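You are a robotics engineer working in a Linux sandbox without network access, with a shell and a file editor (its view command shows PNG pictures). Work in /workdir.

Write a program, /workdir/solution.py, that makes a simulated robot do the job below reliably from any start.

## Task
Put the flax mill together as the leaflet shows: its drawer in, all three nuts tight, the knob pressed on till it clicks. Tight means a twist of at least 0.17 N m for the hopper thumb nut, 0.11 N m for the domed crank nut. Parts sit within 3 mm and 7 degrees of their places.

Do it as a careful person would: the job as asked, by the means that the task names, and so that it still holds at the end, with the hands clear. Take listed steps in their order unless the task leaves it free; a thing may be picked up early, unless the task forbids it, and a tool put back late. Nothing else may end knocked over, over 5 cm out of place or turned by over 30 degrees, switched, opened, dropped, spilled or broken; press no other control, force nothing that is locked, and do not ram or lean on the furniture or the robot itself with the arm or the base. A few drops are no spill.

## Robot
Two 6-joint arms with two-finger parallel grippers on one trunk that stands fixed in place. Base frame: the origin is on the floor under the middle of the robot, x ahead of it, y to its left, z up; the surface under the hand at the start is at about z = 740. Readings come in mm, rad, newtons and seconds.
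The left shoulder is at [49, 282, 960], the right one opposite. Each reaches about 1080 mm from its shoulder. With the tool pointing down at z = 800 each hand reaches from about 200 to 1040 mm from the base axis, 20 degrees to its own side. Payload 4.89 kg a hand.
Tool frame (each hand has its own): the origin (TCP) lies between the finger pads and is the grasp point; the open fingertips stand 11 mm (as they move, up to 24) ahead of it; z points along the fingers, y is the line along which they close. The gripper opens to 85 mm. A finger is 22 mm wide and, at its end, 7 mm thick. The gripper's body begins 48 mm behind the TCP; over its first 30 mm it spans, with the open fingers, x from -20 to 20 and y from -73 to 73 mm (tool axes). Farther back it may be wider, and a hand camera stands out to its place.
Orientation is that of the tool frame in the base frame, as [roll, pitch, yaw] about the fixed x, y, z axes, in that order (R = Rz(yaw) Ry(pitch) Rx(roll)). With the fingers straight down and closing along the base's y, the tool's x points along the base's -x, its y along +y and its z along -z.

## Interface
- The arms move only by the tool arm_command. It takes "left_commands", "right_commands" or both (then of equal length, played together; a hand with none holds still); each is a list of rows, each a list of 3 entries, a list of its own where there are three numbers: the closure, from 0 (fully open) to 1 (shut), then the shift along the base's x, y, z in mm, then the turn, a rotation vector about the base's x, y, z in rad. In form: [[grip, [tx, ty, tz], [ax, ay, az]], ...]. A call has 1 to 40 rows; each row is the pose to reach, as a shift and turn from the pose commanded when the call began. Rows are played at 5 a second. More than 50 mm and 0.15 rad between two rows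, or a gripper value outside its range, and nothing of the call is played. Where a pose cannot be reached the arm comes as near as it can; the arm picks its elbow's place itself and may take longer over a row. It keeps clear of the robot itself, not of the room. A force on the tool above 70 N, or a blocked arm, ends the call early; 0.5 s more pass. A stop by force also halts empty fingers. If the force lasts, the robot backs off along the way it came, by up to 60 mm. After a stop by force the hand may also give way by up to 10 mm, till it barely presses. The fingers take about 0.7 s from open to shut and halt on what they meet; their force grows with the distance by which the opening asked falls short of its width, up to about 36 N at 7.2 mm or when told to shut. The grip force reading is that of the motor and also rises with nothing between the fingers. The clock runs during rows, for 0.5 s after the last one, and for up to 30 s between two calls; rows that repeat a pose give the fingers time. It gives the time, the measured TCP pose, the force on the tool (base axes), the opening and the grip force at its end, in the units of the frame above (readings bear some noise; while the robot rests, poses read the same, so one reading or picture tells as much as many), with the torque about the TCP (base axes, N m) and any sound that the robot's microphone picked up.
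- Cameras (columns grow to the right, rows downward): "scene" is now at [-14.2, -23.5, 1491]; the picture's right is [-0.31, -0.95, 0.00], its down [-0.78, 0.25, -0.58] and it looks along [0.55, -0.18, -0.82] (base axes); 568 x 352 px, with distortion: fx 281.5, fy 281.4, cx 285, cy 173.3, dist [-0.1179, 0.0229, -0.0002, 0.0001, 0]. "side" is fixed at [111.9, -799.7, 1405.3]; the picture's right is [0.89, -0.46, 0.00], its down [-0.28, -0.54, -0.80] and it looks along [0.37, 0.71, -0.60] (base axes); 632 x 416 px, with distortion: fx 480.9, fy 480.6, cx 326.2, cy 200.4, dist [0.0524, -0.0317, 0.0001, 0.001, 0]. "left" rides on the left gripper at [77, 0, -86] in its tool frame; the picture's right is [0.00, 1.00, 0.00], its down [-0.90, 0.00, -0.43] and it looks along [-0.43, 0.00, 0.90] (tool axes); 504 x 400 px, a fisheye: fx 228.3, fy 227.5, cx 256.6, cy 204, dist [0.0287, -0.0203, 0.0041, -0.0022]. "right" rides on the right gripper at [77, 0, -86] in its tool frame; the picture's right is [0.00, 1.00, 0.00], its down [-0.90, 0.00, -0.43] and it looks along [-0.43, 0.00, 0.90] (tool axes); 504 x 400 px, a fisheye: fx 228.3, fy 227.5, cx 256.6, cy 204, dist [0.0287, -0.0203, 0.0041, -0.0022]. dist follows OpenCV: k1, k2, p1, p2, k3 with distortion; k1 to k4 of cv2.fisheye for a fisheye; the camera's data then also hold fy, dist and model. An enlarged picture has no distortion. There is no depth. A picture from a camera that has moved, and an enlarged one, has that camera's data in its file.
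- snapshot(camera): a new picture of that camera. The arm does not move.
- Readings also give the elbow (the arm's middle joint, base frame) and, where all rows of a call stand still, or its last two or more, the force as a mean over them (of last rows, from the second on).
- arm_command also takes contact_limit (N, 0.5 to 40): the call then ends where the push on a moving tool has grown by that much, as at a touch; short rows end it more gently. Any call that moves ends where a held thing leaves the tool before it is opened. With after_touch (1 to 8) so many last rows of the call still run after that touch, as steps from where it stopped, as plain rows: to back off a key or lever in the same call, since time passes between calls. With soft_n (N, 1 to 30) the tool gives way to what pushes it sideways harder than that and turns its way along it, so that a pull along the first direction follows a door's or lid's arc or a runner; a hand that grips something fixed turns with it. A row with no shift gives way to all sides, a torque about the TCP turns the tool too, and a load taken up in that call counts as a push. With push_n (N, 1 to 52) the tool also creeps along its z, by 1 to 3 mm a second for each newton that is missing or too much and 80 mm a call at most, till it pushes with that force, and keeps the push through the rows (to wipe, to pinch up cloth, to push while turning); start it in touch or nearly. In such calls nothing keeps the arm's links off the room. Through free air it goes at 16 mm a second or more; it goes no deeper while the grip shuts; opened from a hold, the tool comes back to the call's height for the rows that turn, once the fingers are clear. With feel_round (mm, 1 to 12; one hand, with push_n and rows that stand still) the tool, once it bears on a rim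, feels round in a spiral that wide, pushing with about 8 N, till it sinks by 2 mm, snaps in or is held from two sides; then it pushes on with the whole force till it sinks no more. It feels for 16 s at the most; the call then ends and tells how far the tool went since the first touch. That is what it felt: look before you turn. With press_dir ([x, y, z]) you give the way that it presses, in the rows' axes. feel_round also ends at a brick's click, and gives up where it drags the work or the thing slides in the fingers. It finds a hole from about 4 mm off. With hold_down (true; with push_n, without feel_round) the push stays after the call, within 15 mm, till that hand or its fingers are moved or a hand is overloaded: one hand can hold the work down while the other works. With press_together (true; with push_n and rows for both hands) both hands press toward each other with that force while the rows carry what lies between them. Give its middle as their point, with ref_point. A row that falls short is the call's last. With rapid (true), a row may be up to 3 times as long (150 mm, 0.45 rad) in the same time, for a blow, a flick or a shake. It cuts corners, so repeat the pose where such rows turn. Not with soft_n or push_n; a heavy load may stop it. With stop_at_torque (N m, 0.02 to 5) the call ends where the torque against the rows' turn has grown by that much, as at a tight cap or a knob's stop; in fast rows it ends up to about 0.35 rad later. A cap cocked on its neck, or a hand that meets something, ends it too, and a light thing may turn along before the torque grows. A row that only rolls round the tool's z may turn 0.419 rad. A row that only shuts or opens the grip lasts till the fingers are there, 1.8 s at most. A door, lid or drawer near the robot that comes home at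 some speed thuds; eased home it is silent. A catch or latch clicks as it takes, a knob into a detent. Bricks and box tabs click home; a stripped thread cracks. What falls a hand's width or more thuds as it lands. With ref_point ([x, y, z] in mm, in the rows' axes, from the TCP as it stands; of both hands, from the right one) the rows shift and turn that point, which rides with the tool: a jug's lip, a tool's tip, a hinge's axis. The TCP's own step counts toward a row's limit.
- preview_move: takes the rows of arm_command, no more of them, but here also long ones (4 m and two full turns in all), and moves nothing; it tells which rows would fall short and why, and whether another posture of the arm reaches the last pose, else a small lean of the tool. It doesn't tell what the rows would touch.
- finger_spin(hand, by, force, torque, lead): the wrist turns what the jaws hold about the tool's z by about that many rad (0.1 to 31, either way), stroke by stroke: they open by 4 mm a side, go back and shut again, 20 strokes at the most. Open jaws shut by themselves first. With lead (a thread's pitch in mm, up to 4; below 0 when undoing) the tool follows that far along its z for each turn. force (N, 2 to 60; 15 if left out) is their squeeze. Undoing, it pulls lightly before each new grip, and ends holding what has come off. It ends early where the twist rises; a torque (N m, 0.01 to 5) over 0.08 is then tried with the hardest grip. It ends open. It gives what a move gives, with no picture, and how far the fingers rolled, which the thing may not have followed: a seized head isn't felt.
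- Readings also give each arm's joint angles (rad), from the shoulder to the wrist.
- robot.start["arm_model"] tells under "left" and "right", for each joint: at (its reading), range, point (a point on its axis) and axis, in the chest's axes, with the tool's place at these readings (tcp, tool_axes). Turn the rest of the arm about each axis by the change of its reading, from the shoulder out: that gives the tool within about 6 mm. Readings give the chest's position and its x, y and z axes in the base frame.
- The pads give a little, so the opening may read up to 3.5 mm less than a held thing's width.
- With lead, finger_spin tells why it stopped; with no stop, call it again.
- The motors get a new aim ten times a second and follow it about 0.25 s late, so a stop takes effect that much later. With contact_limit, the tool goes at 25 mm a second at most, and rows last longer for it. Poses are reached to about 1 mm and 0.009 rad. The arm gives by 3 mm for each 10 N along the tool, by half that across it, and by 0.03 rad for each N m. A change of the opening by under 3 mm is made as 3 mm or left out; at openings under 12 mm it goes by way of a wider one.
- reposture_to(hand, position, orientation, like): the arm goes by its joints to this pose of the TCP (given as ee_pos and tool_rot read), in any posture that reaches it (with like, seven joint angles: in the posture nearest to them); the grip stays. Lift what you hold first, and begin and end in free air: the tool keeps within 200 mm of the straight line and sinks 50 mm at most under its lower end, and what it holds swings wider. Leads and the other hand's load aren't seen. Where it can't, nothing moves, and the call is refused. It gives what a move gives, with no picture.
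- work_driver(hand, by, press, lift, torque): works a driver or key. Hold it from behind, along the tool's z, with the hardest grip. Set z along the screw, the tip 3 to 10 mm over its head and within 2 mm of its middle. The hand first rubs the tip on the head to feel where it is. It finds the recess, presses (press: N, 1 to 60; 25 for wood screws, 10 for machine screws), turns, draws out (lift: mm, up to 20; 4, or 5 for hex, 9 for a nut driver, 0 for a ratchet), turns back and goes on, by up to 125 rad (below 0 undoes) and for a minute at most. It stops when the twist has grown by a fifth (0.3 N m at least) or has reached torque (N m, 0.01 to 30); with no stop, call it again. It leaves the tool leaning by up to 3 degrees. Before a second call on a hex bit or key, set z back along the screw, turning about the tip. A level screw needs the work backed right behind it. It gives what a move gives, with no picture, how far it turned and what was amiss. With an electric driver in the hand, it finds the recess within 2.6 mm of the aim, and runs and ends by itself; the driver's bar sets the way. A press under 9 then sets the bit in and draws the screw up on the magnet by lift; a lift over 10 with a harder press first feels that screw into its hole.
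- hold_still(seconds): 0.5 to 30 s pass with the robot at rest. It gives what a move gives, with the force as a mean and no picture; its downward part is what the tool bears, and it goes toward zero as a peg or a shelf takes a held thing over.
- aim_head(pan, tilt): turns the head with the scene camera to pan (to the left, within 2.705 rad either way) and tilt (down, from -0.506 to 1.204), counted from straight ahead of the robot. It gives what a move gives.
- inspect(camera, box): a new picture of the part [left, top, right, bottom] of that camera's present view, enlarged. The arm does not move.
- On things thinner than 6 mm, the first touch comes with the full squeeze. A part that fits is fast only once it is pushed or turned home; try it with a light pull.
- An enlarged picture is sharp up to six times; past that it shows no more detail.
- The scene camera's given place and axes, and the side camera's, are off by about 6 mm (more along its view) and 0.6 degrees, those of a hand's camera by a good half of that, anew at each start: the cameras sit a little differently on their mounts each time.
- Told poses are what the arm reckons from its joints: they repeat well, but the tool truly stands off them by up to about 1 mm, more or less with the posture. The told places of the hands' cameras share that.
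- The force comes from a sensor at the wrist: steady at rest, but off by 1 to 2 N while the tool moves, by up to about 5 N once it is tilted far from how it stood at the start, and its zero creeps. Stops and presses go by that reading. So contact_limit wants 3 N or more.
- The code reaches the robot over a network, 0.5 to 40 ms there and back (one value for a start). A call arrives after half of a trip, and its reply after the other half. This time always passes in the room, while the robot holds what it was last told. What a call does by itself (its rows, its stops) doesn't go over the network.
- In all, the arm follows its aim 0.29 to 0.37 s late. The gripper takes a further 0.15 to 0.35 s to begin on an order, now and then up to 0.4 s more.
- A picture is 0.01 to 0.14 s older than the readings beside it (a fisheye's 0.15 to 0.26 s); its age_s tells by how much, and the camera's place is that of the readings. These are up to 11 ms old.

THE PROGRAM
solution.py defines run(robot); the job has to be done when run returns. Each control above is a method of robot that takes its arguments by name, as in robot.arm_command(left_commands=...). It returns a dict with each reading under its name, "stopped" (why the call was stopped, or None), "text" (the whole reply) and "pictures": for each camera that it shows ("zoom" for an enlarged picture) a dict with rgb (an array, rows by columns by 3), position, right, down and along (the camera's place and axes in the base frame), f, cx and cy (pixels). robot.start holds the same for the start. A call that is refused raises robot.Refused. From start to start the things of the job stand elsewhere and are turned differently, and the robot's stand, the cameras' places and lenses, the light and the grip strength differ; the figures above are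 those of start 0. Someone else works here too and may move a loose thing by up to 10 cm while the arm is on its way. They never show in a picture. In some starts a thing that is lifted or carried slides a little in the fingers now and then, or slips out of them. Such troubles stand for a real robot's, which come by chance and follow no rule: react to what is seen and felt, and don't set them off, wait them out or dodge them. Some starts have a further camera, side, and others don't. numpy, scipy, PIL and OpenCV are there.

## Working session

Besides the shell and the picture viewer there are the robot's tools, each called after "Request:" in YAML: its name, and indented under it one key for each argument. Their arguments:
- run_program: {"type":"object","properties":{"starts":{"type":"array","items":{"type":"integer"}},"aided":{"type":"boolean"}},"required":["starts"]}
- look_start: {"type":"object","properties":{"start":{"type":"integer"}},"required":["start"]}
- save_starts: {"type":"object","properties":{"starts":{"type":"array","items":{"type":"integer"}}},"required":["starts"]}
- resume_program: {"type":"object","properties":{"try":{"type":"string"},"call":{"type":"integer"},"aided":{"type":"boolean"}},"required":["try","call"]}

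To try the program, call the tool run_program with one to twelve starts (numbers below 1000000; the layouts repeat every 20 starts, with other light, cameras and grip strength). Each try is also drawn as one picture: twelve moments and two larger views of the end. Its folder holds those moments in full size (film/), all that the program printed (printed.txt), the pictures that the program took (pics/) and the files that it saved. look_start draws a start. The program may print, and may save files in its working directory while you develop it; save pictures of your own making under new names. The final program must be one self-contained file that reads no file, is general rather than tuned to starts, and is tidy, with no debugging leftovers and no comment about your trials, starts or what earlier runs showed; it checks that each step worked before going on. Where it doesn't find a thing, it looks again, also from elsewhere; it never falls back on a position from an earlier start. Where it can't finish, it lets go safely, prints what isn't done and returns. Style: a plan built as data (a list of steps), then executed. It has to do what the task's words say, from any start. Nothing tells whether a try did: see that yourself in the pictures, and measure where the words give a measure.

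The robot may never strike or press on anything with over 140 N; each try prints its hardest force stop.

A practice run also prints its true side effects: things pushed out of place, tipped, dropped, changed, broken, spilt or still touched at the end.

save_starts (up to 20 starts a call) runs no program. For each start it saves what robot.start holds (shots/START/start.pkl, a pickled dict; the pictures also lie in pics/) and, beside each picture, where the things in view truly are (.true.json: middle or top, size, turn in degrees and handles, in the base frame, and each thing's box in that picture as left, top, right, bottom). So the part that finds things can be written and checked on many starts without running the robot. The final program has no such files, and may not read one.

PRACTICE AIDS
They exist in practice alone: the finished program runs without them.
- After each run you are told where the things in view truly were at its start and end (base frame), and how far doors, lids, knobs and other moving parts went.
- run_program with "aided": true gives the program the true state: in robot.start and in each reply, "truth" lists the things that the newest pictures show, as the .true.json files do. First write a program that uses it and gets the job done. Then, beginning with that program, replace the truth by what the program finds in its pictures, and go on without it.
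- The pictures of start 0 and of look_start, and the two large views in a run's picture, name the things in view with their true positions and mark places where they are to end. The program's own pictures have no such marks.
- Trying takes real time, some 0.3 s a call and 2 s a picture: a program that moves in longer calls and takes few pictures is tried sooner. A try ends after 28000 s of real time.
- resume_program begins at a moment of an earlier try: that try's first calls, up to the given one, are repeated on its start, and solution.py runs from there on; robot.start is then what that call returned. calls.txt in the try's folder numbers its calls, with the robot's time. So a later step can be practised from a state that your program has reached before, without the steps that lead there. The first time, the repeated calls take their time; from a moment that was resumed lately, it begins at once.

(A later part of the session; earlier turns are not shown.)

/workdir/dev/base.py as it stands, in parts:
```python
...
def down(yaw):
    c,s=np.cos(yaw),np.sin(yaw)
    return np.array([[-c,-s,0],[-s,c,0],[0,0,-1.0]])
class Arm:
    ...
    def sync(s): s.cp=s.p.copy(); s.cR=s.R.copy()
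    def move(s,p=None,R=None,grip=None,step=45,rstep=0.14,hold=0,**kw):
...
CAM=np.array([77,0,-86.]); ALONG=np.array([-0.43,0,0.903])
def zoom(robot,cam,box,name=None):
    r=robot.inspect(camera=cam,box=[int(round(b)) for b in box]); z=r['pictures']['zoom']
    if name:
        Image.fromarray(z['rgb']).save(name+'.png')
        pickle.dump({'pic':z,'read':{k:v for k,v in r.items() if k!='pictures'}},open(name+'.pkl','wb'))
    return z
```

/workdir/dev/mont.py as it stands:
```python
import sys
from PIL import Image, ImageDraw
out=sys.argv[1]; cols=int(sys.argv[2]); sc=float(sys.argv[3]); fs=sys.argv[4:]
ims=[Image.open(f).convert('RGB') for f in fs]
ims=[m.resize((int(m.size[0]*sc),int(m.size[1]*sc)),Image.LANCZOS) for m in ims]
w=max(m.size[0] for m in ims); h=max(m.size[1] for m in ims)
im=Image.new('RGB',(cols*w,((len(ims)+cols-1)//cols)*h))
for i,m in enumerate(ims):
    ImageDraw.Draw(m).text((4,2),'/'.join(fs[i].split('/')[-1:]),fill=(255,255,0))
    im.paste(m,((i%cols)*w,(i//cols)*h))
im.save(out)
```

View /workdir/pics/layouts.png

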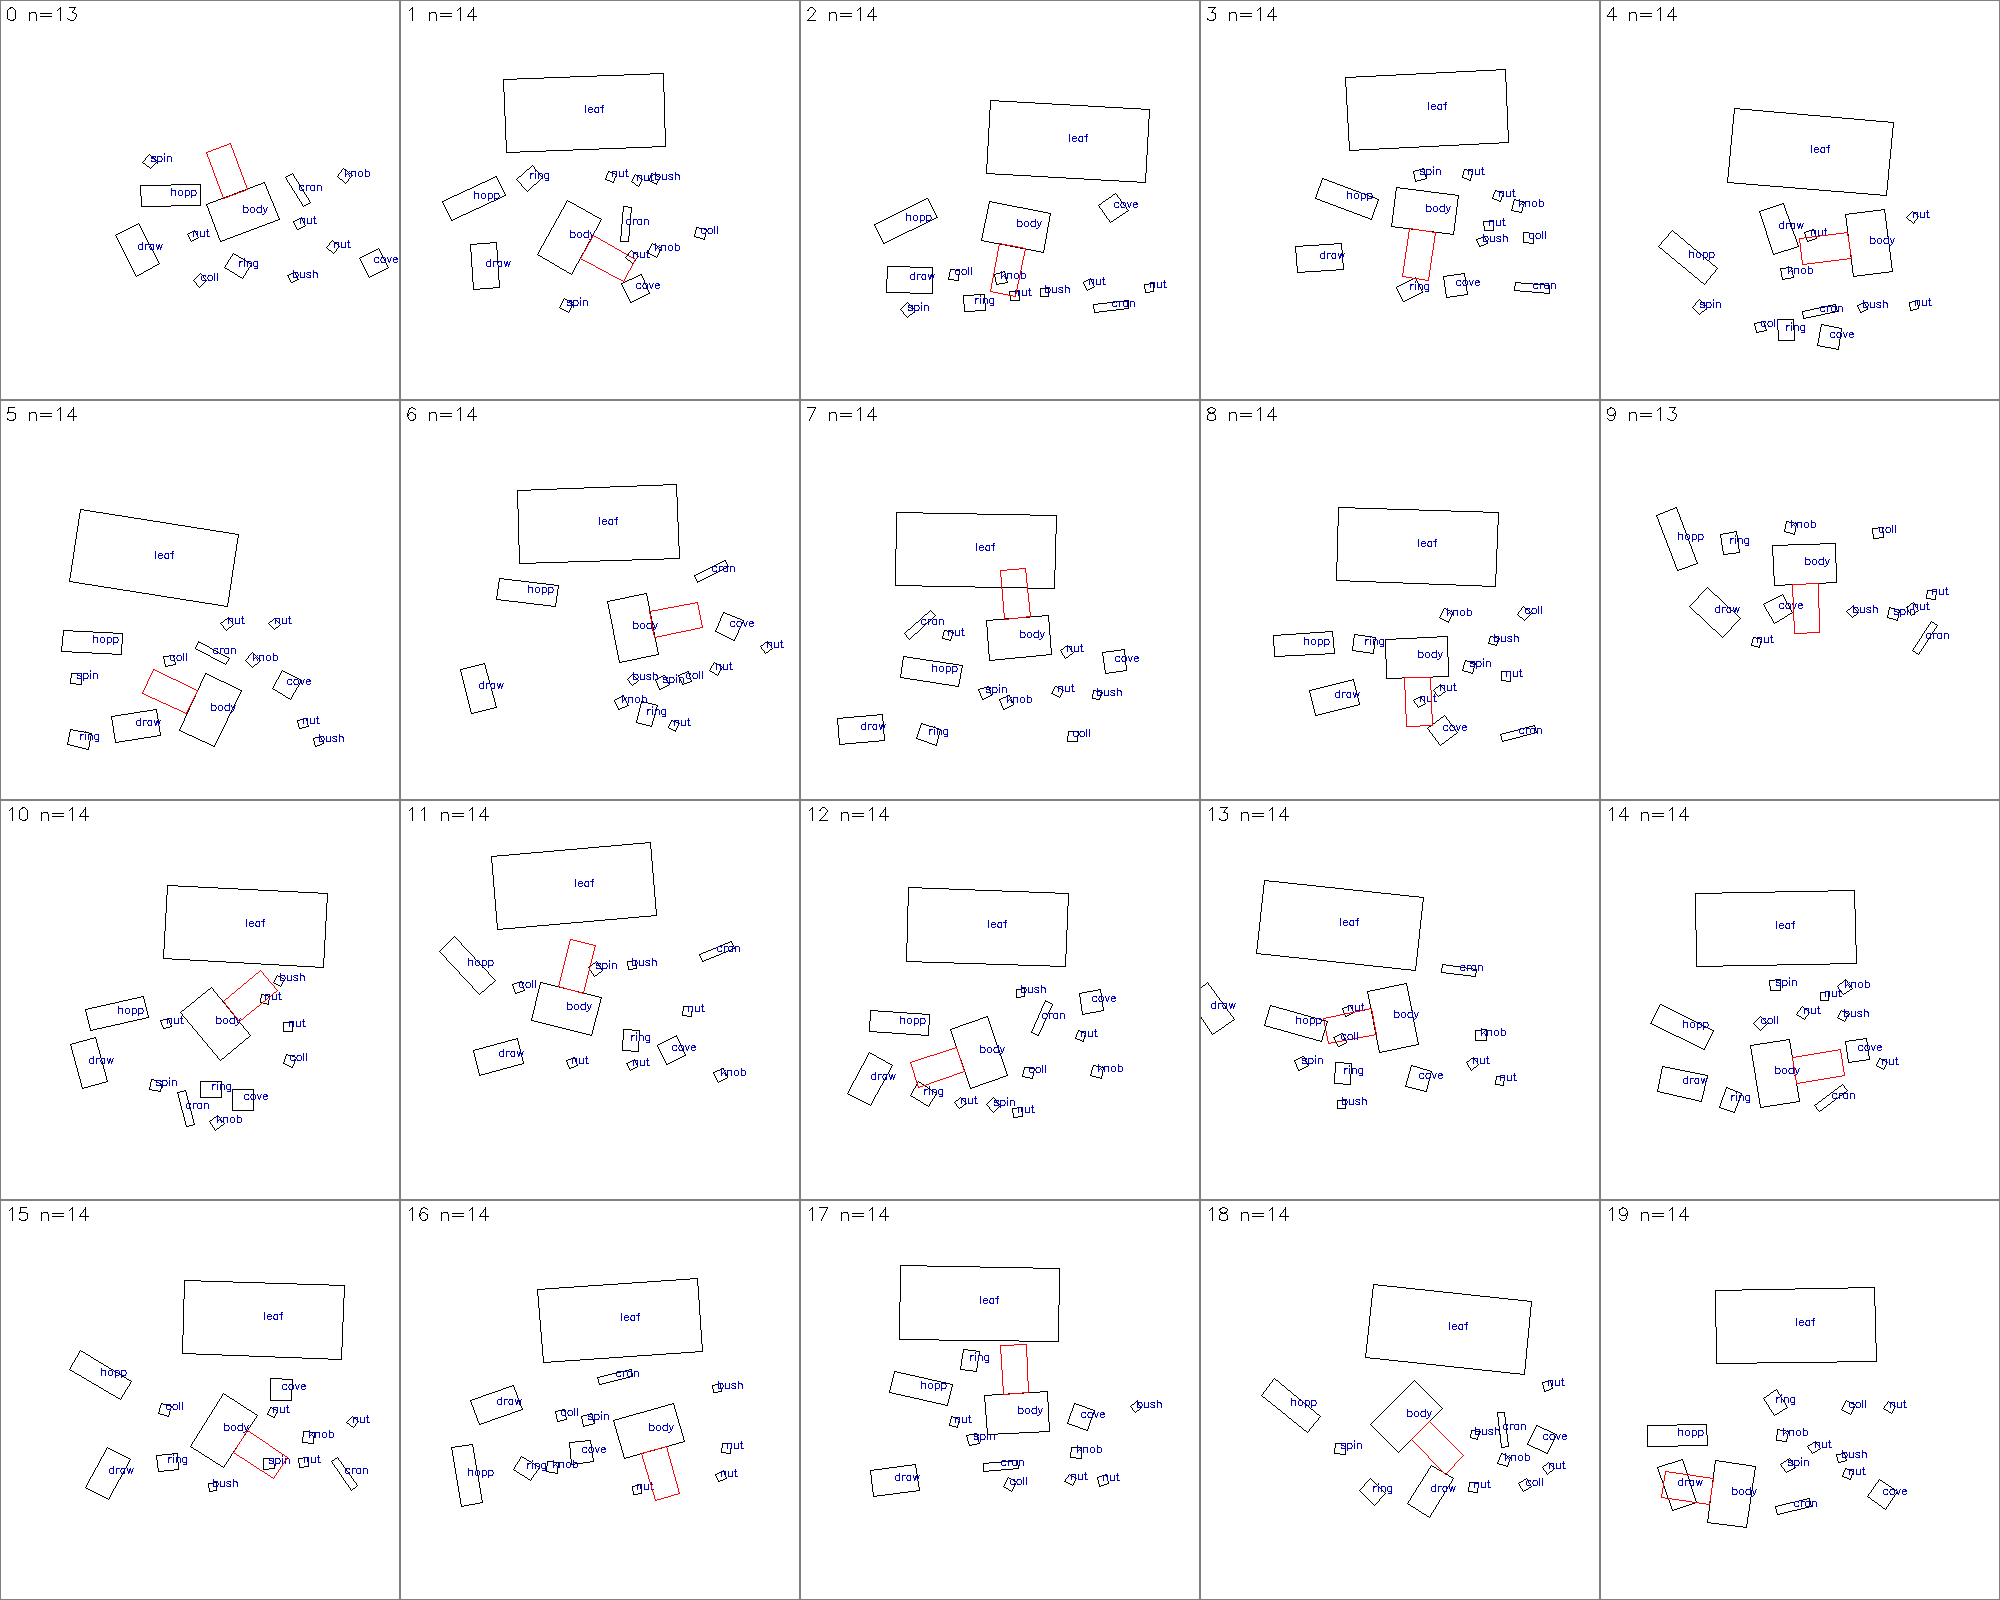

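```bash
cd /workdir; cat > dev/e2.py <<'E'
def run(robot):
    T={}
    for t in robot.start['truth']: T.setdefault(t['name'],t)
    L,R=Arm(robot,'left'),Arm(robot,'right')
    def go(A,p,Rm):
        A.sync()
        A.move([A.cp[0],A.cp[1],max(A.cp[2],p[2],930)])
        A.move([p[0],p[1],A.cp[2]],Rm)
        return A.move(p)
    def view(A,P,dist,yaw,tilt,name,half):
        Rm=down(yaw)@Rot.from_euler('y',-tilt).as_matrix()
        al=Rm@ALONG
        p=np.array(P)-al*dist-Rm@CAM
        r=go(A,p,Rm)
        print(name,r['stopped'],A.p,np.round(p,1), [l for l in r['text'].split('\n') if ':' not in l])
        hx=228*half/dist; hy=hx*400/504
        z=zoom(robot,A.side,[256.6-hx,204-hy,256.6+hx,204+hy],name)
        pickle.dump({'pic':z,'p':A.p,'R':A.R,'truth':robot.start['truth']},open(name+'.pkl','wb'))
    L.move([450,480,1050])
    P=T['hopper cover']['centre']
    for i,(yaw,tilt,d) in enumerate([(0,0,200),(1.2,0,200),(2.4,0,200),(-1.2,0,200),(-2.4,0,200),(0,-0.445,150),(0,0.4,180),(0.5,0,330)]):
        view(R,P,d,yaw,tilt,'cal%d'%i,40)
    for n,half in [('domed crank nut',20),('crank knob',26),('flanged bush',20),('spacer collar',20),('hopper thumb nut',20),('mill crank',55),('burr ring',36)]:
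        P=T[n]['centre']; k=n.replace(' ','_')
        yw={'domed crank nut':0.3,'crank knob':0.6,'flanged bush':0.3,'hopper thumb nut':0.3}.get(n,0)
        view(R,P,170,yw,-0.445,k+'_a',half)
        view(R,P,170,yw,0.2,k+'_b',half)
        view(R,P,260,yw+1.0 if n in('mill crank','burr ring','spacer collar') else yw,0.68,k+'_c',half)
    b=np.array(T['mill body']['centre']); a=np.radians(T['mill body']['yaw']); ex=np.array([np.cos(a),np.sin(a),0]); ey=np.array([-np.sin(a),np.cos(a),0])
    top=b+[0,0,29]
    view(R,top,250,0,-0.445,'body_a',100)
    view(R,top,150,0,-0.445,'body_b',36)
    view(R,top,170,0.7,0.1,'body_c',36)
    view(R,top+ex*65+[0,0,10],170,0.7,0.5,'body_d',20)
    view(R,b-ey*52,280,0,0.6,'body_e',100)
    view(R,b-ey*52+[0,0,-15],280,0.5,0.6,'body_f',50)
    view(R,b,300,1.0,0.3,'body_g',110)
    s=np.array(T['burr spindle']['centre'])
    view(R,s+[0,0,40],170,0.8,0.4,'spin_a',22)
    view(R,s+[0,0,40],150,0.8,-0.445,'spin_b',22)
    view(R,s,260,1.5,0.3,'spin_c',65)
    view(R,s+[0,0,-40],260,1.5,0.3,'spin_d',25)
    h=np.array(T['mill hopper']['centre']); d=np.array(T['meal drawer']['centre'])
    view(R,h,220,0.5,-0.445,'hop_a',85)
    view(R,h+[0,0,20],160,0.5,-0.445,'hop_b',35)
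    view(R,h,240,0.5,0.4,'hop_c',85)
    view(R,h+[0,0,20],170,1.2,0.1,'hop_d',38)
    view(R,d,220,0.5,-0.445,'drw_a',75)
    view(R,d,240,0.3,0.5,'drw_b',75)
    view(R,d,240,1.2,0.4,'drw_c',75)
    view(R,d,240,0,0.5,'drw_d',75)
E
cat dev/base.py dev/e2.py > solution.py
```

```text
(no output)
```

Request:
run_program:
  starts: [3]
  aided: true

```text
start 3: the program ran to its end; ended at 218 s after 193 calls; force stops 0; side effects: none; picture: runs/004_start3/film.png
truly, at the start (base frame, mm): mill body middle [584.0, -66.0, 789.0], turned -98.0 degrees; burr ring middle [377.0, -25.0, 751.0], turned -154.0 degrees; burr spindle middle [679.0, -52.0, 792.0], turned 14.0 degrees; mill hopper middle [616.0, 140.0, 766.0], turned -110.0 degrees; flanged bush middle [504.0, -216.0, 751.0], turned 20.0 degrees; hopper cover middle [388.0, -147.0, 744.0], turned -82.0 degrees; spacer collar middle [513.0, -338.0, 745.0], turned 176.0 degrees; mill crank middle [381.0, -348.0, 752.0], turned 85.0 degrees; meal drawer middle [460.0, 212.0, 761.0], turned -176.0 degrees; hopper thumb nut middle [679.0, -178.0, 747.0], turned 75.0 degrees; hopper thumb nut middle [623.0, -258.0, 747.0], turned 70.0 degrees; domed crank nut middle [545.0, -233.0, 749.0], turned 1.0 degrees; crank knob middle [596.0, -311.0, 756.0], turned 165.0 degrees; leaflet middle [850.0, -72.0, 873.0], turned -87.0 degrees
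truly, at the end (base frame, mm): mill body middle [584.0, -66.0, 789.0], turned -98.0 degrees; burr ring middle [377.0, -25.0, 751.0], turned -154.0 degrees; burr spindle middle [679.0, -52.0, 792.0], turned 14.0 degrees; mill hopper middle [616.0, 140.0, 766.0], turned -110.0 degrees; flanged bush middle [504.0, -216.0, 751.0], turned 20.0 degrees; hopper cover middle [388.0, -147.0, 744.0], turned -82.0 degrees; spacer collar middle [513.0, -338.0, 745.0], turned 176.0 degrees; mill crank middle [381.0, -348.0, 752.0], turned 85.0 degrees; meal drawer middle [460.0, 212.0, 761.0], turned -176.0 degrees; hopper thumb nut middle [679.0, -178.0, 747.0], turned 75.0 degrees; hopper thumb nut middle [623.0, -258.0, 747.0], turned 70.0 degrees; domed crank nut middle [545.0, -233.0, 749.0], turned 1.0 degrees; crank knob middle [596.0, -311.0, 756.0], turned 165.0 degrees
rank_nut_a None [ 575.8 -223.1  808.5] [ 576.1 -223.4  808.3] []
domed_crank_nut_b None [ 536.3 -235.9  815.6] [ 535.8 -235.8  815.9] []
domed_crank_nut_c None [ 429.3 -268.9  913.8] [ 429.8 -268.6  842.8] []
crank_knob_a None [ 623.6 -292.7  815.2] [ 622.9 -292.6  815.3] []
crank_knob_b None [ 587.6 -315.8  822.9] [ 588.1 -316.4  822.9] []
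crank_knob_c None [ 496.7 -379.5  850.2] [ 496.5 -379.1  849.8] []
flanged_bush_a None [ 535.1 -205.8  810. ] [ 535.1 -206.4  810.3] []
flanged_bush_b None [ 494.  -219.   817.9] [ 494.8 -218.8  817.9] []
flanged_bush_c None [ 397.1 -249.4  927.7] [ 388.8 -251.6  844.8] []
spacer_collar_a None [ 546.  -338.   803.8] [ 545.6 -338.   804.3] []
spacer_collar_b None [ 503.4 -337.8  812.7] [ 503.4 -338.   811.9] []
spacer_collar_c None [ 447.  -439.8  838.7] [ 447.8 -439.5  838.8] []
hopper_thumb_nut_a None [ 710.7 -167.9  806.3] [ 710.1 -168.4  806.3] []
hopper_thumb_nut_b None [ 669.4 -181.   814.1] [ 669.8 -180.8  813.9] []
hopper_thumb_nut_c None [ 563.5 -213.6  840.8] [ 563.8 -213.6  840.8] []
mill_crank_a None [ 414.2 -347.9  811.2] [ 413.6 -348.   811.3] []
mill_crank_b None [ 371.7 -348.3  818.2] [ 371.4 -348.   818.9] []
mill_crank_c None [ 336.  -412.9  930.1] [ 315.8 -449.5  845.8] []
burr_ring_a None [409.2 -25.1 810.1] [409.6 -25.  810.3] []
burr_ring_b None [367.  -25.5 818.5] [367.4 -25.  817.9] []
burr_ring_c None [ 311.6 -126.2  926.2] [ 311.8 -126.5  844.8] []
body_a None [616.8 -65.9 956.4] [616.6 -66.  957.3] []
body_b None [617.2 -65.8 857.7] [616.6 -66.  857.3] []
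body_c None [581.6 -67.9 886. ] [581.8 -67.8 885.6] []
body_d None [ 552.7 -149.2  889.3] [ 552.8 -149.   889.1] []
body_e None [402.2 -58.6 901.7] [402.5 -58.8 902.2] []
body_f None [ 418.6 -120.7  887. ] [ 418.4 -121.1  887.2] []
body_g None [ 527.6 -154.2  949.9] [ 527.6 -153.8  950.3] []
spin_a None [663.5 -68.2 896.4] [663.2 -68.3 895.7] []
spin_b None [701.7 -29.3 871. ] [701.7 -28.6 871.3] []
spin_c None [ 673.4 -128.7  924.2] [ 673.5 -129.   923.9] []
spin_d None [ 673.5 -129.2  884.3] [ 673.5 -129.   883.9] []
hop_a None [646.6 125.9 875.1] [644.6 155.6 875.3] []
hop_b None [645.8 126.8 834.5] [644.6 155.6 835.3] []
hop_c None [550.4 104.3 876.1] [550.1 104.  876.2] []
hop_d None [614.7 137.2 853.7] [615.  137.3 853.6] []
drw_a None [488.5 227.7 870.5] [488.6 227.6 870.3] []
drw_b None [378.3 186.9 862.8] [378.2 186.7 863.2] []
drw_c None [432.8 141.9 871.6] [432.8 142.1 871.2] []
drw_d None [374.4 211.9 862.9] [374.3 212.  863.2] []
```

```bash
cd /workdir/runs/004_start3; python3 ../../dev/mont.py ../../pics/m1.png 4 0.9 body*.png spin*.png cal0.png; python3 ../../dev/mont.py ../../pics/m2.png 4 0.9 hop_*.png drw*.png mill*.png burr_ring_b.png; head -12 printed.txt
```

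```text
cal0 None [ 378.3 -147.1  838.8] [ 379.  -147.   838.6] []
cal1 None [ 385.6 -155.4  838.1] [ 384.7 -155.4  838.6] []
cal2 None [ 394.  -152.7  838.4] [ 394.6 -153.1  838.6] []
cal3 None [ 390.7 -145.7  839.8] [ 384.7 -138.6  838.6] []
cal4 None [ 390.  -145.   838.1] [ 394.6 -140.9  838.6] []
cal5 None [ 389.5 -144.5  782.8] [ 420.6 -147.   783.3] []
cal6 None [ 389.7 -143.8  815.3] [ 357.8 -147.   814.3] []
cal7 None [ 330.5 -178.   955.1] [ 331.  -178.1  956. ] []
domed_crank_nut_a None [ 575.8 -223.1  808.5] [ 576.1 -223.4  808.3] []
domed_crank_nut_b None [ 536.3 -235.9  815.6] [ 535.8 -235.8  815.9] []
domed_crank_nut_c None [ 429.3 -268.9  913.8] [ 429.8 -268.6  842.8] []
crank_knob_a None [ 623.6 -292.7  815.2] [ 622.9 -292.6  815.3] []
```

View /workdir/pics/m1.png

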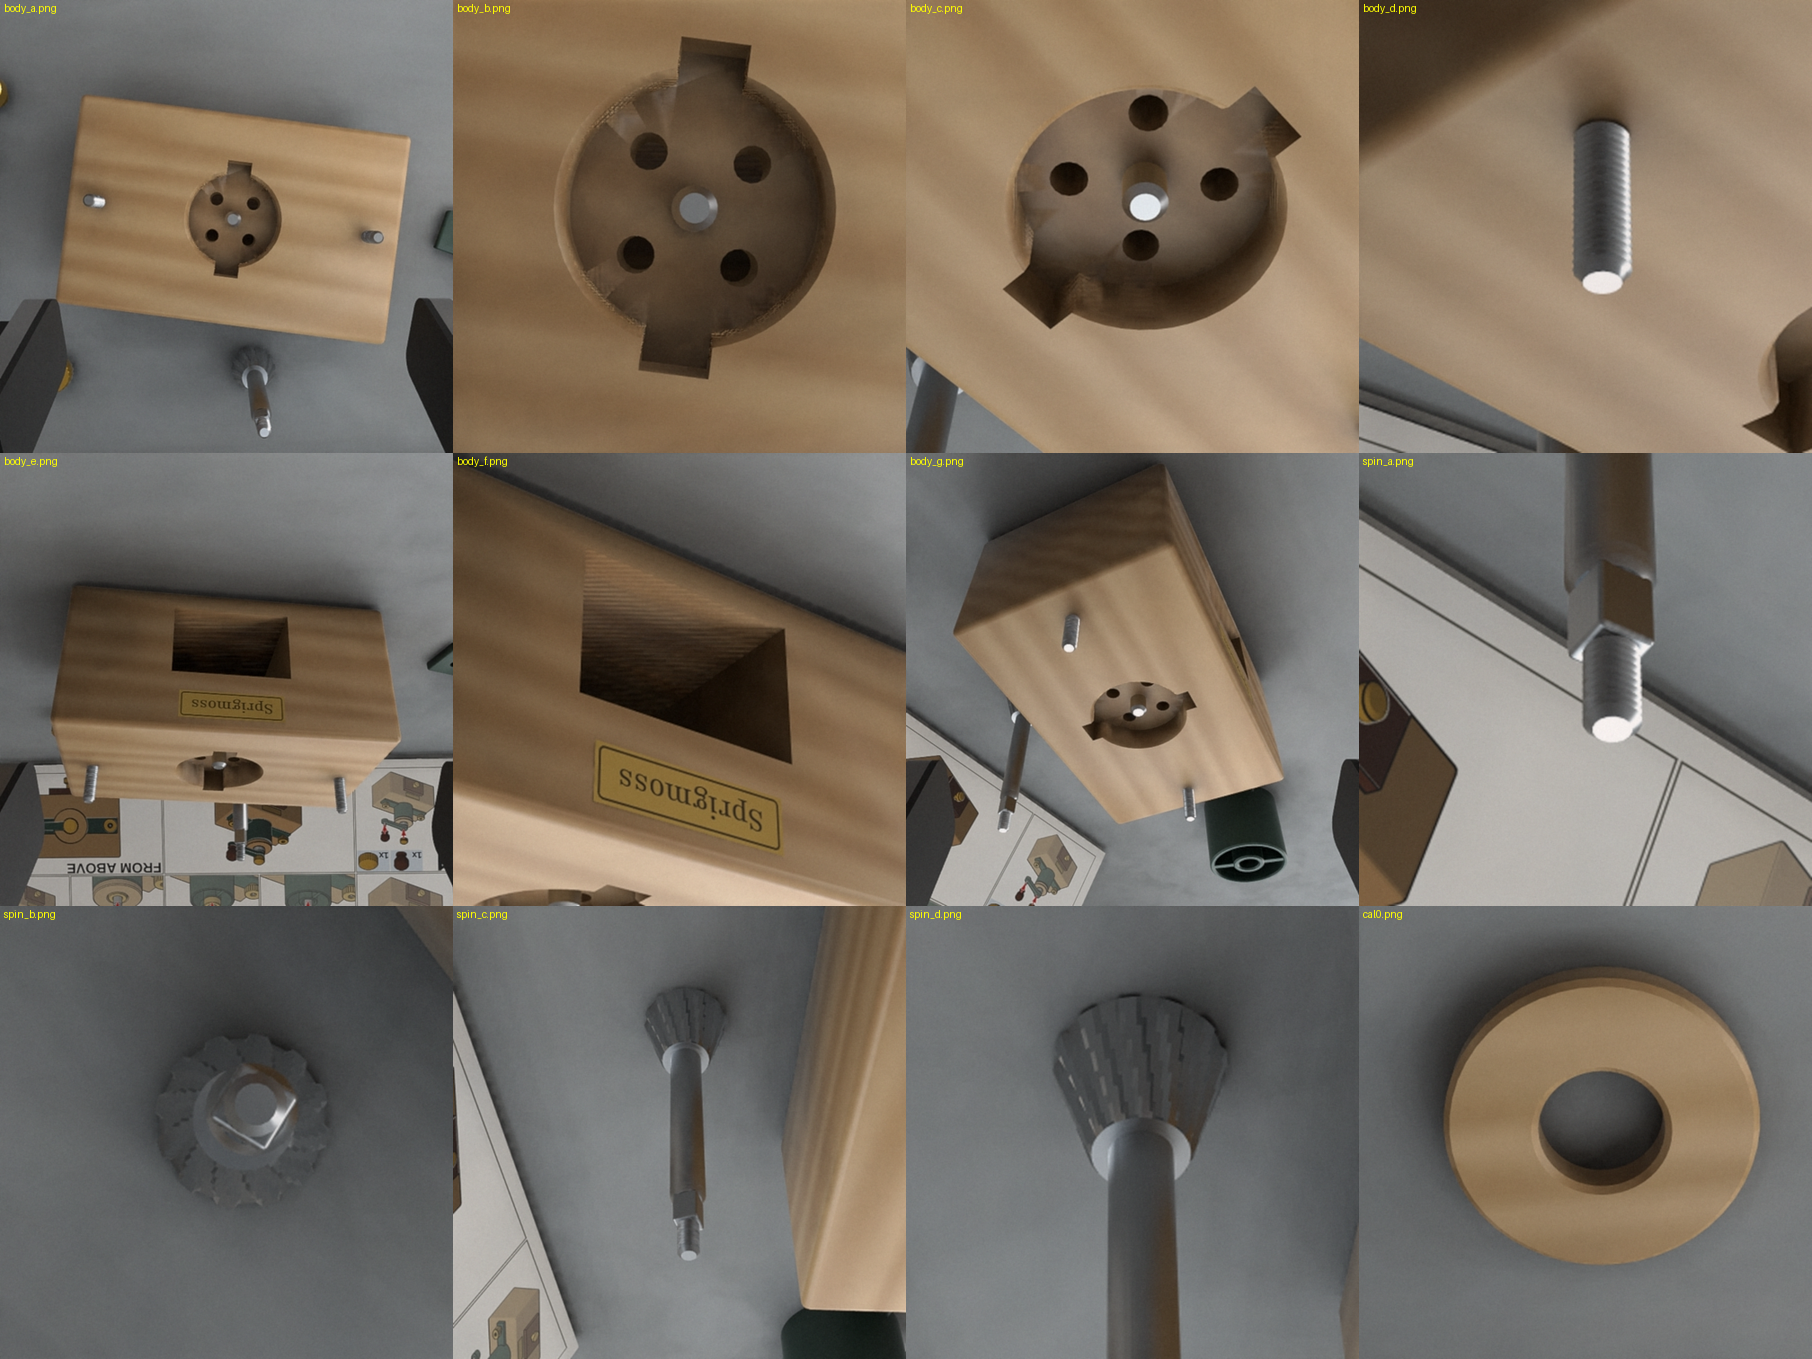

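View /workdir/pics/m2.png

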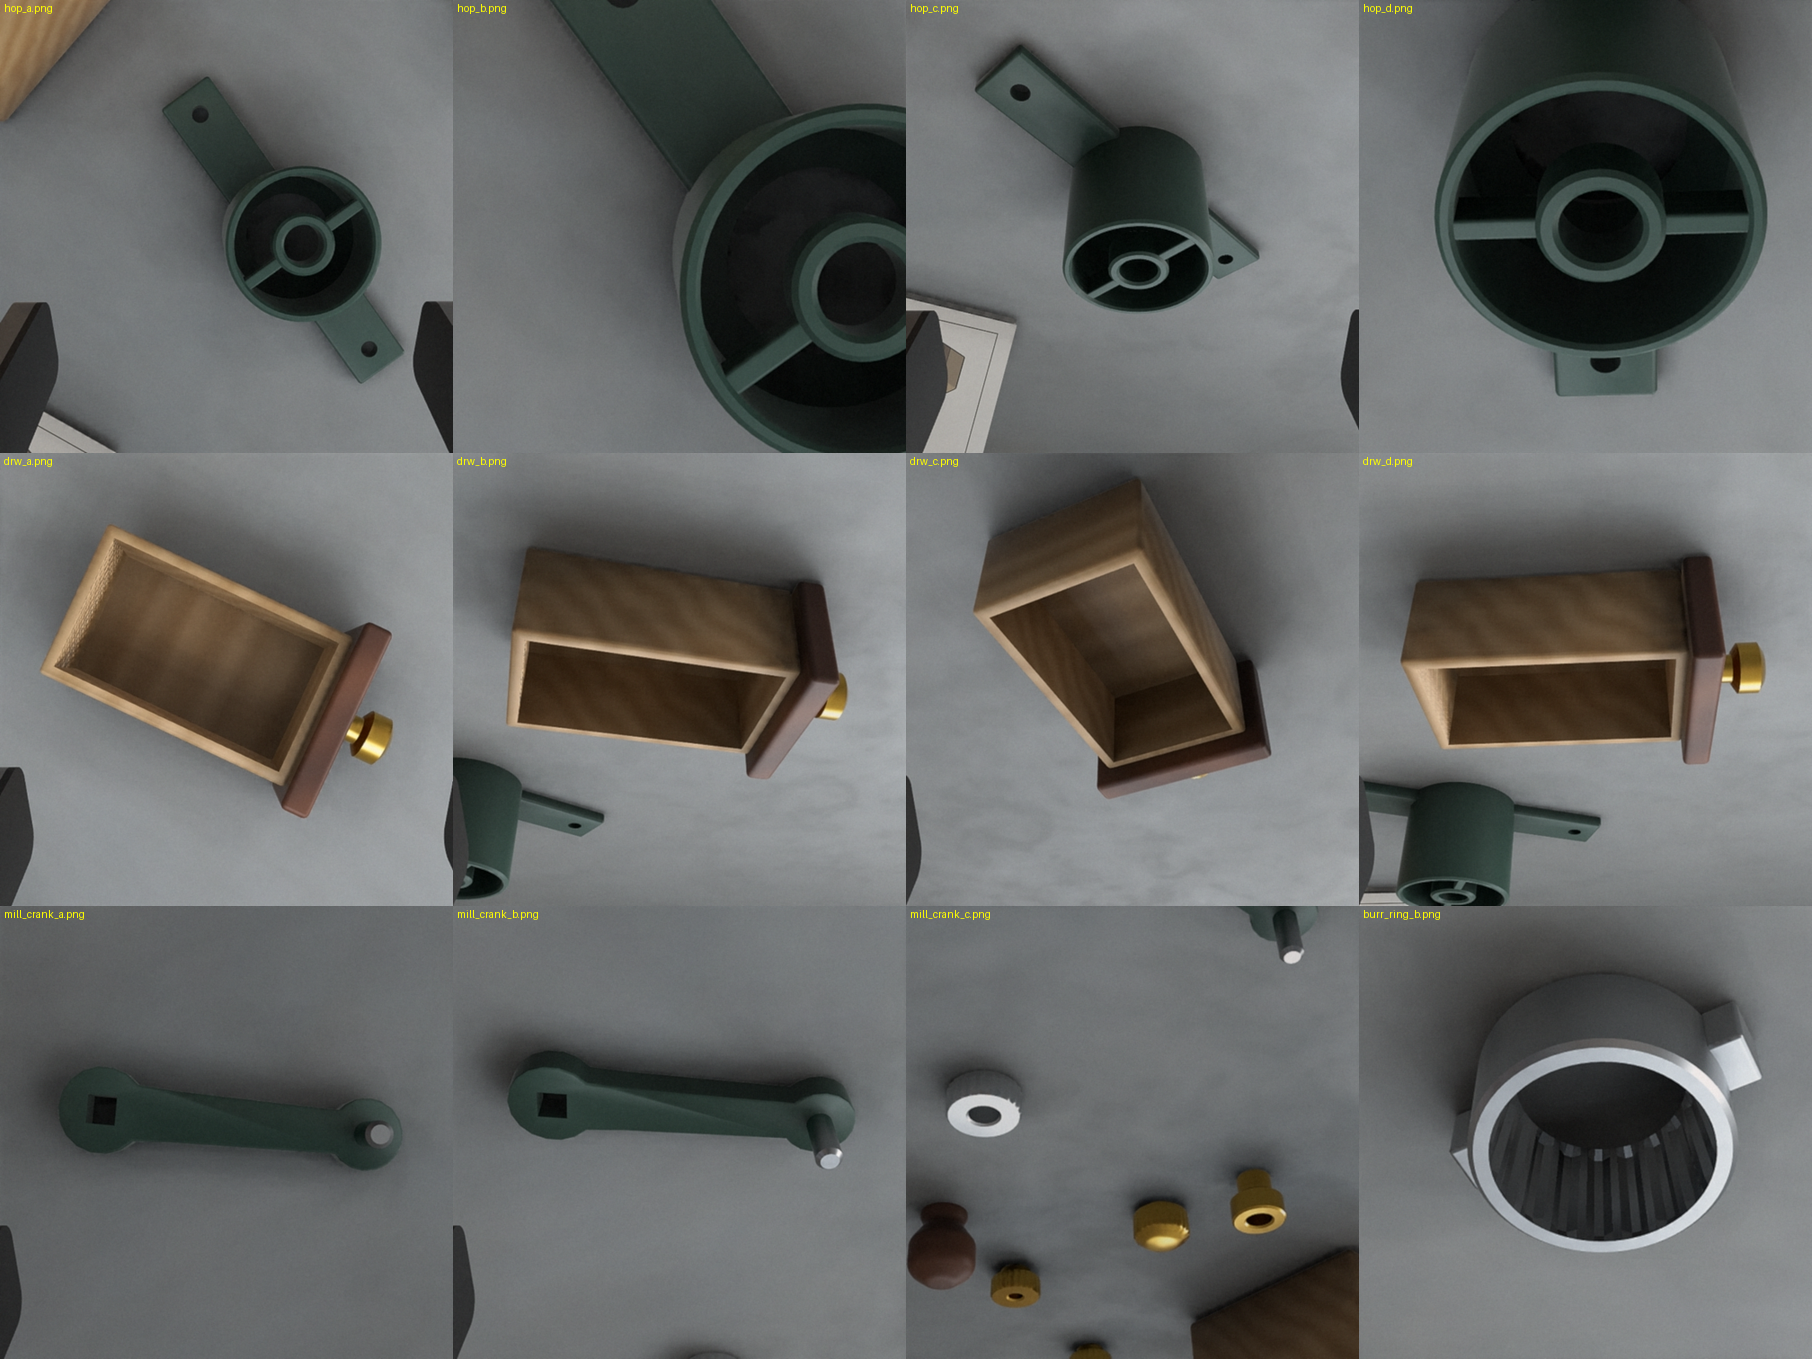

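```bash
cd /workdir; python3 -c "
import pickle,glob,numpy as np
from scipy.spatial.transform import Rotation as Rot
np.set_printoptions(precision=4,suppress=True,linewidth=150)
for f in sorted(glob.glob('runs/004_start3/*.pkl'))[:30]:
    d=pickle.load(open(f,'rb')); z=d['pic']
    Rc=np.stack([z['right'],z['down'],z['along']],1)
    print(f[16:],d['R'].T@(z['position']-d['p']),Rot.from_matrix(d['R'].T@Rc).as_euler('xyz'),z['f'],z['cx'],z['cy'],z['rgb'].shape)
for s in range(8):
    st=pickle.load(open(f'shots/{s}/start.pkl','rb'))
    for h in('left','right'):
        z=st['pictures'][h]; R=Rot.from_euler('xyz',st[h+'_tool_rot']).as_matrix()
        Rc=np.stack([z['right'],z['down'],z['along']],1)
        print(s,h,R.T@(z['position']-st[h+'_ee_pos']),Rot.from_matrix(R.T@Rc).as_euler('xyz'))
"
```

```text
body_a.pkl [ 76.9841  -0.0642 -86.96  ] [-0.4453  0.0013  1.5697] 577.3 252.0 251.8 (504, 504, 3)
body_b.pkl [ 76.7233   0.649  -86.8433] [-0.4454  0.0008  1.5702] 1025.3 252.1 251.8 (504, 504, 3)
body_c.pkl [ 76.2559   0.1502 -86.7321] [-0.4467 -0.0001  1.5705] 1159.9 252.5 251.8 (504, 504, 3)
body_d.pkl [ 76.0394  -0.1674 -86.1039] [-0.4456  0.0018  1.57  ] 1880.2 252.9 251.8 (504, 504, 3)
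body_e.pkl [ 76.1965   0.6147 -86.5992] [-0.4449  0.0005  1.572 ] 659.6 252.2 251.8 (504, 504, 3)
body_f.pkl [ 75.7604  -0.2    -86.5361] [-0.446   0.0023  1.5711] 1397.6 252.2 251.8 (504, 504, 3)
body_g.pkl [ 75.8118  -0.0294 -86.7723] [-0.4451  0.0002  1.5707] 642.0 252.0 251.8 (504, 504, 3)
burr_ring_a.pkl [ 76.53     0.3876 -86.8815] [-0.4448  0.0022  1.5695] 1159.9 252.5 251.8 (504, 504, 3)
burr_ring_b.pkl [ 76.4199   0.2015 -86.8991] [-0.4451  0.0031  1.5703] 1159.9 252.5 251.8 (504, 504, 3)
burr_ring_c.pkl [ 75.9566  -0.2137 -86.304 ] [-0.4456  0.0004  1.5709] 1807.8 252.8 251.8 (504, 504, 3)
cal0.pkl [ 76.1728   0.7072 -86.5491] [-0.4458  0.0023  1.5709] 1238.6 252.2 251.8 (504, 504, 3)
cal1.pkl [ 76.3245  -0.1937 -86.7013] [-0.4455  0.0005  1.5698] 1238.6 252.2 251.8 (504, 504, 3)
cal2.pkl [ 77.0628  -0.6281 -86.7313] [-0.4465 -0.0013  1.5706] 1238.6 252.2 251.8 (504, 504, 3)
cal3.pkl [ 77.1048  -0.1615 -86.4865] [-0.4438 -0.0004  1.5707] 1238.6 252.2 251.8 (504, 504, 3)
cal4.pkl [ 77.3237  -0.1996 -86.7876] [-0.4438 -0.0003  1.5707] 1238.6 252.2 251.8 (504, 504, 3)
cal5.pkl [ 76.9958   0.2271 -86.9543] [-0.4435 -0.0025  1.5709] 916.9 252.4 251.8 (504, 504, 3)
cal6.pkl [ 77.5154   0.1234 -86.6007] [-0.4436 -0.0028  1.5706] 1110.8 252.4 251.8 (504, 504, 3)
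cal7.pkl [ 76.2662   0.2949 -87.1528] [-0.4453  0.0022  1.5711] 1880.2 252.9 251.8 (504, 504, 3)
crank_knob_a.pkl [ 76.7361  -0.0213 -86.8645] [-0.4466  0.0013  1.5689] 1647.7 252.8 251.8 (504, 504, 3)
crank_knob_b.pkl [ 75.7407   0.3975 -86.6576] [-0.4459  0.0008  1.5711] 1647.7 252.8 251.8 (504, 504, 3)
crank_knob_c.pkl [ 76.2176  -0.0297 -86.0532] [-0.4466  0.0015  1.5706] 1880.2 252.4 251.8 (504, 504, 3)
domed_crank_nut_a.pkl [ 76.6301   0.1428 -86.8047] [-0.4454 -0.0001  1.5691] 1880.2 252.9 251.8 (504, 504, 3)
domed_crank_nut_b.pkl [ 76.276    0.0366 -86.8085] [-0.4459  0.0012  1.5708] 1880.2 252.9 251.8 (504, 504, 3)
domed_crank_nut_c.pkl [ 76.1998   0.1695 -86.3468] [-0.4463 -0.0001  1.5715] 1880.2 252.9 251.8 (504, 504, 3)
drw_a.pkl [ 76.5676   0.0402 -87.0153] [-0.4454  0.0022  1.5713] 698.8 252.2 251.8 (504, 504, 3)
drw_b.pkl [ 76.2808   0.2453 -86.3884] [-0.4445  0.0019  1.5703] 764.6 252.3 251.8 (504, 504, 3)
drw_c.pkl [ 76.2957  -0.1498 -86.5404] [-0.4463 -0.0008  1.5712] 764.6 252.3 251.8 (504, 504, 3)
drw_d.pkl [ 76.4039   0.1355 -86.0853] [-0.445   0.0009  1.5711] 764.6 252.3 251.8 (504, 504, 3)
flanged_bush_a.pkl [ 76.491    0.1904 -86.9003] [-0.4449  0.001   1.5698] 1880.2 252.9 251.8 (504, 504, 3)
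flanged_bush_b.pkl [ 76.1245   0.3882 -86.473 ] [-0.4468  0.0018  1.5699] 1880.2 252.9 251.8 (504, 504, 3)
0 left [ 76.1009   0.5143 -87.1998] [-0.4448 -0.0004  1.5705]
0 right [ 76.6994  -0.3705 -87.1002] [-0.4435 -0.0013  1.5708]
1 left [ 77.5249  -0.4942 -87.4555] [-0.4447 -0.0001  1.57  ]
1 right [ 76.8003   0.704  -86.6997] [-0.4454  0.0003  1.5705]
2 left [ 77.5997  -0.4943 -87.3003] [-0.4448 -0.0004  1.5721]
2 right [ 76.5997   0.394  -86.7002] [-0.4447  0.0001  1.5729]
3 left [ 77.8002   0.3326 -87.6001] [-0.4443  0.002   1.5703]
3 right [ 76.3003   0.5062 -86.7997] [-0.4453  0.0006  1.57  ]
4 left [ 76.4002   0.3192 -87.1001] [-0.4438  0.001   1.5702]
4 right [ 76.7002  -0.6064 -86.3991] [-0.4434  0.0015  1.5721]
5 left [ 77.9      0.0817 -87.2   ] [-0.4456 -0.0012  1.5722]
5 right [ 76.6263   0.6969 -86.753 ] [-0.4449 -0.0002  1.5727]
6 left [ 75.6997   0.2561 -87.2999] [-0.4458  0.0009  1.572 ]
6 right [ 77.2001  -0.2173 -86.4001] [-0.4463  0.0001  1.5714]
7 left [ 77.5002   0.6041 -87.4998] [-0.4443 -0.0009  1.5704]
7 right [ 76.2999   0.1938 -86.8001] [-0.4444  0.0005  1.5717]
```

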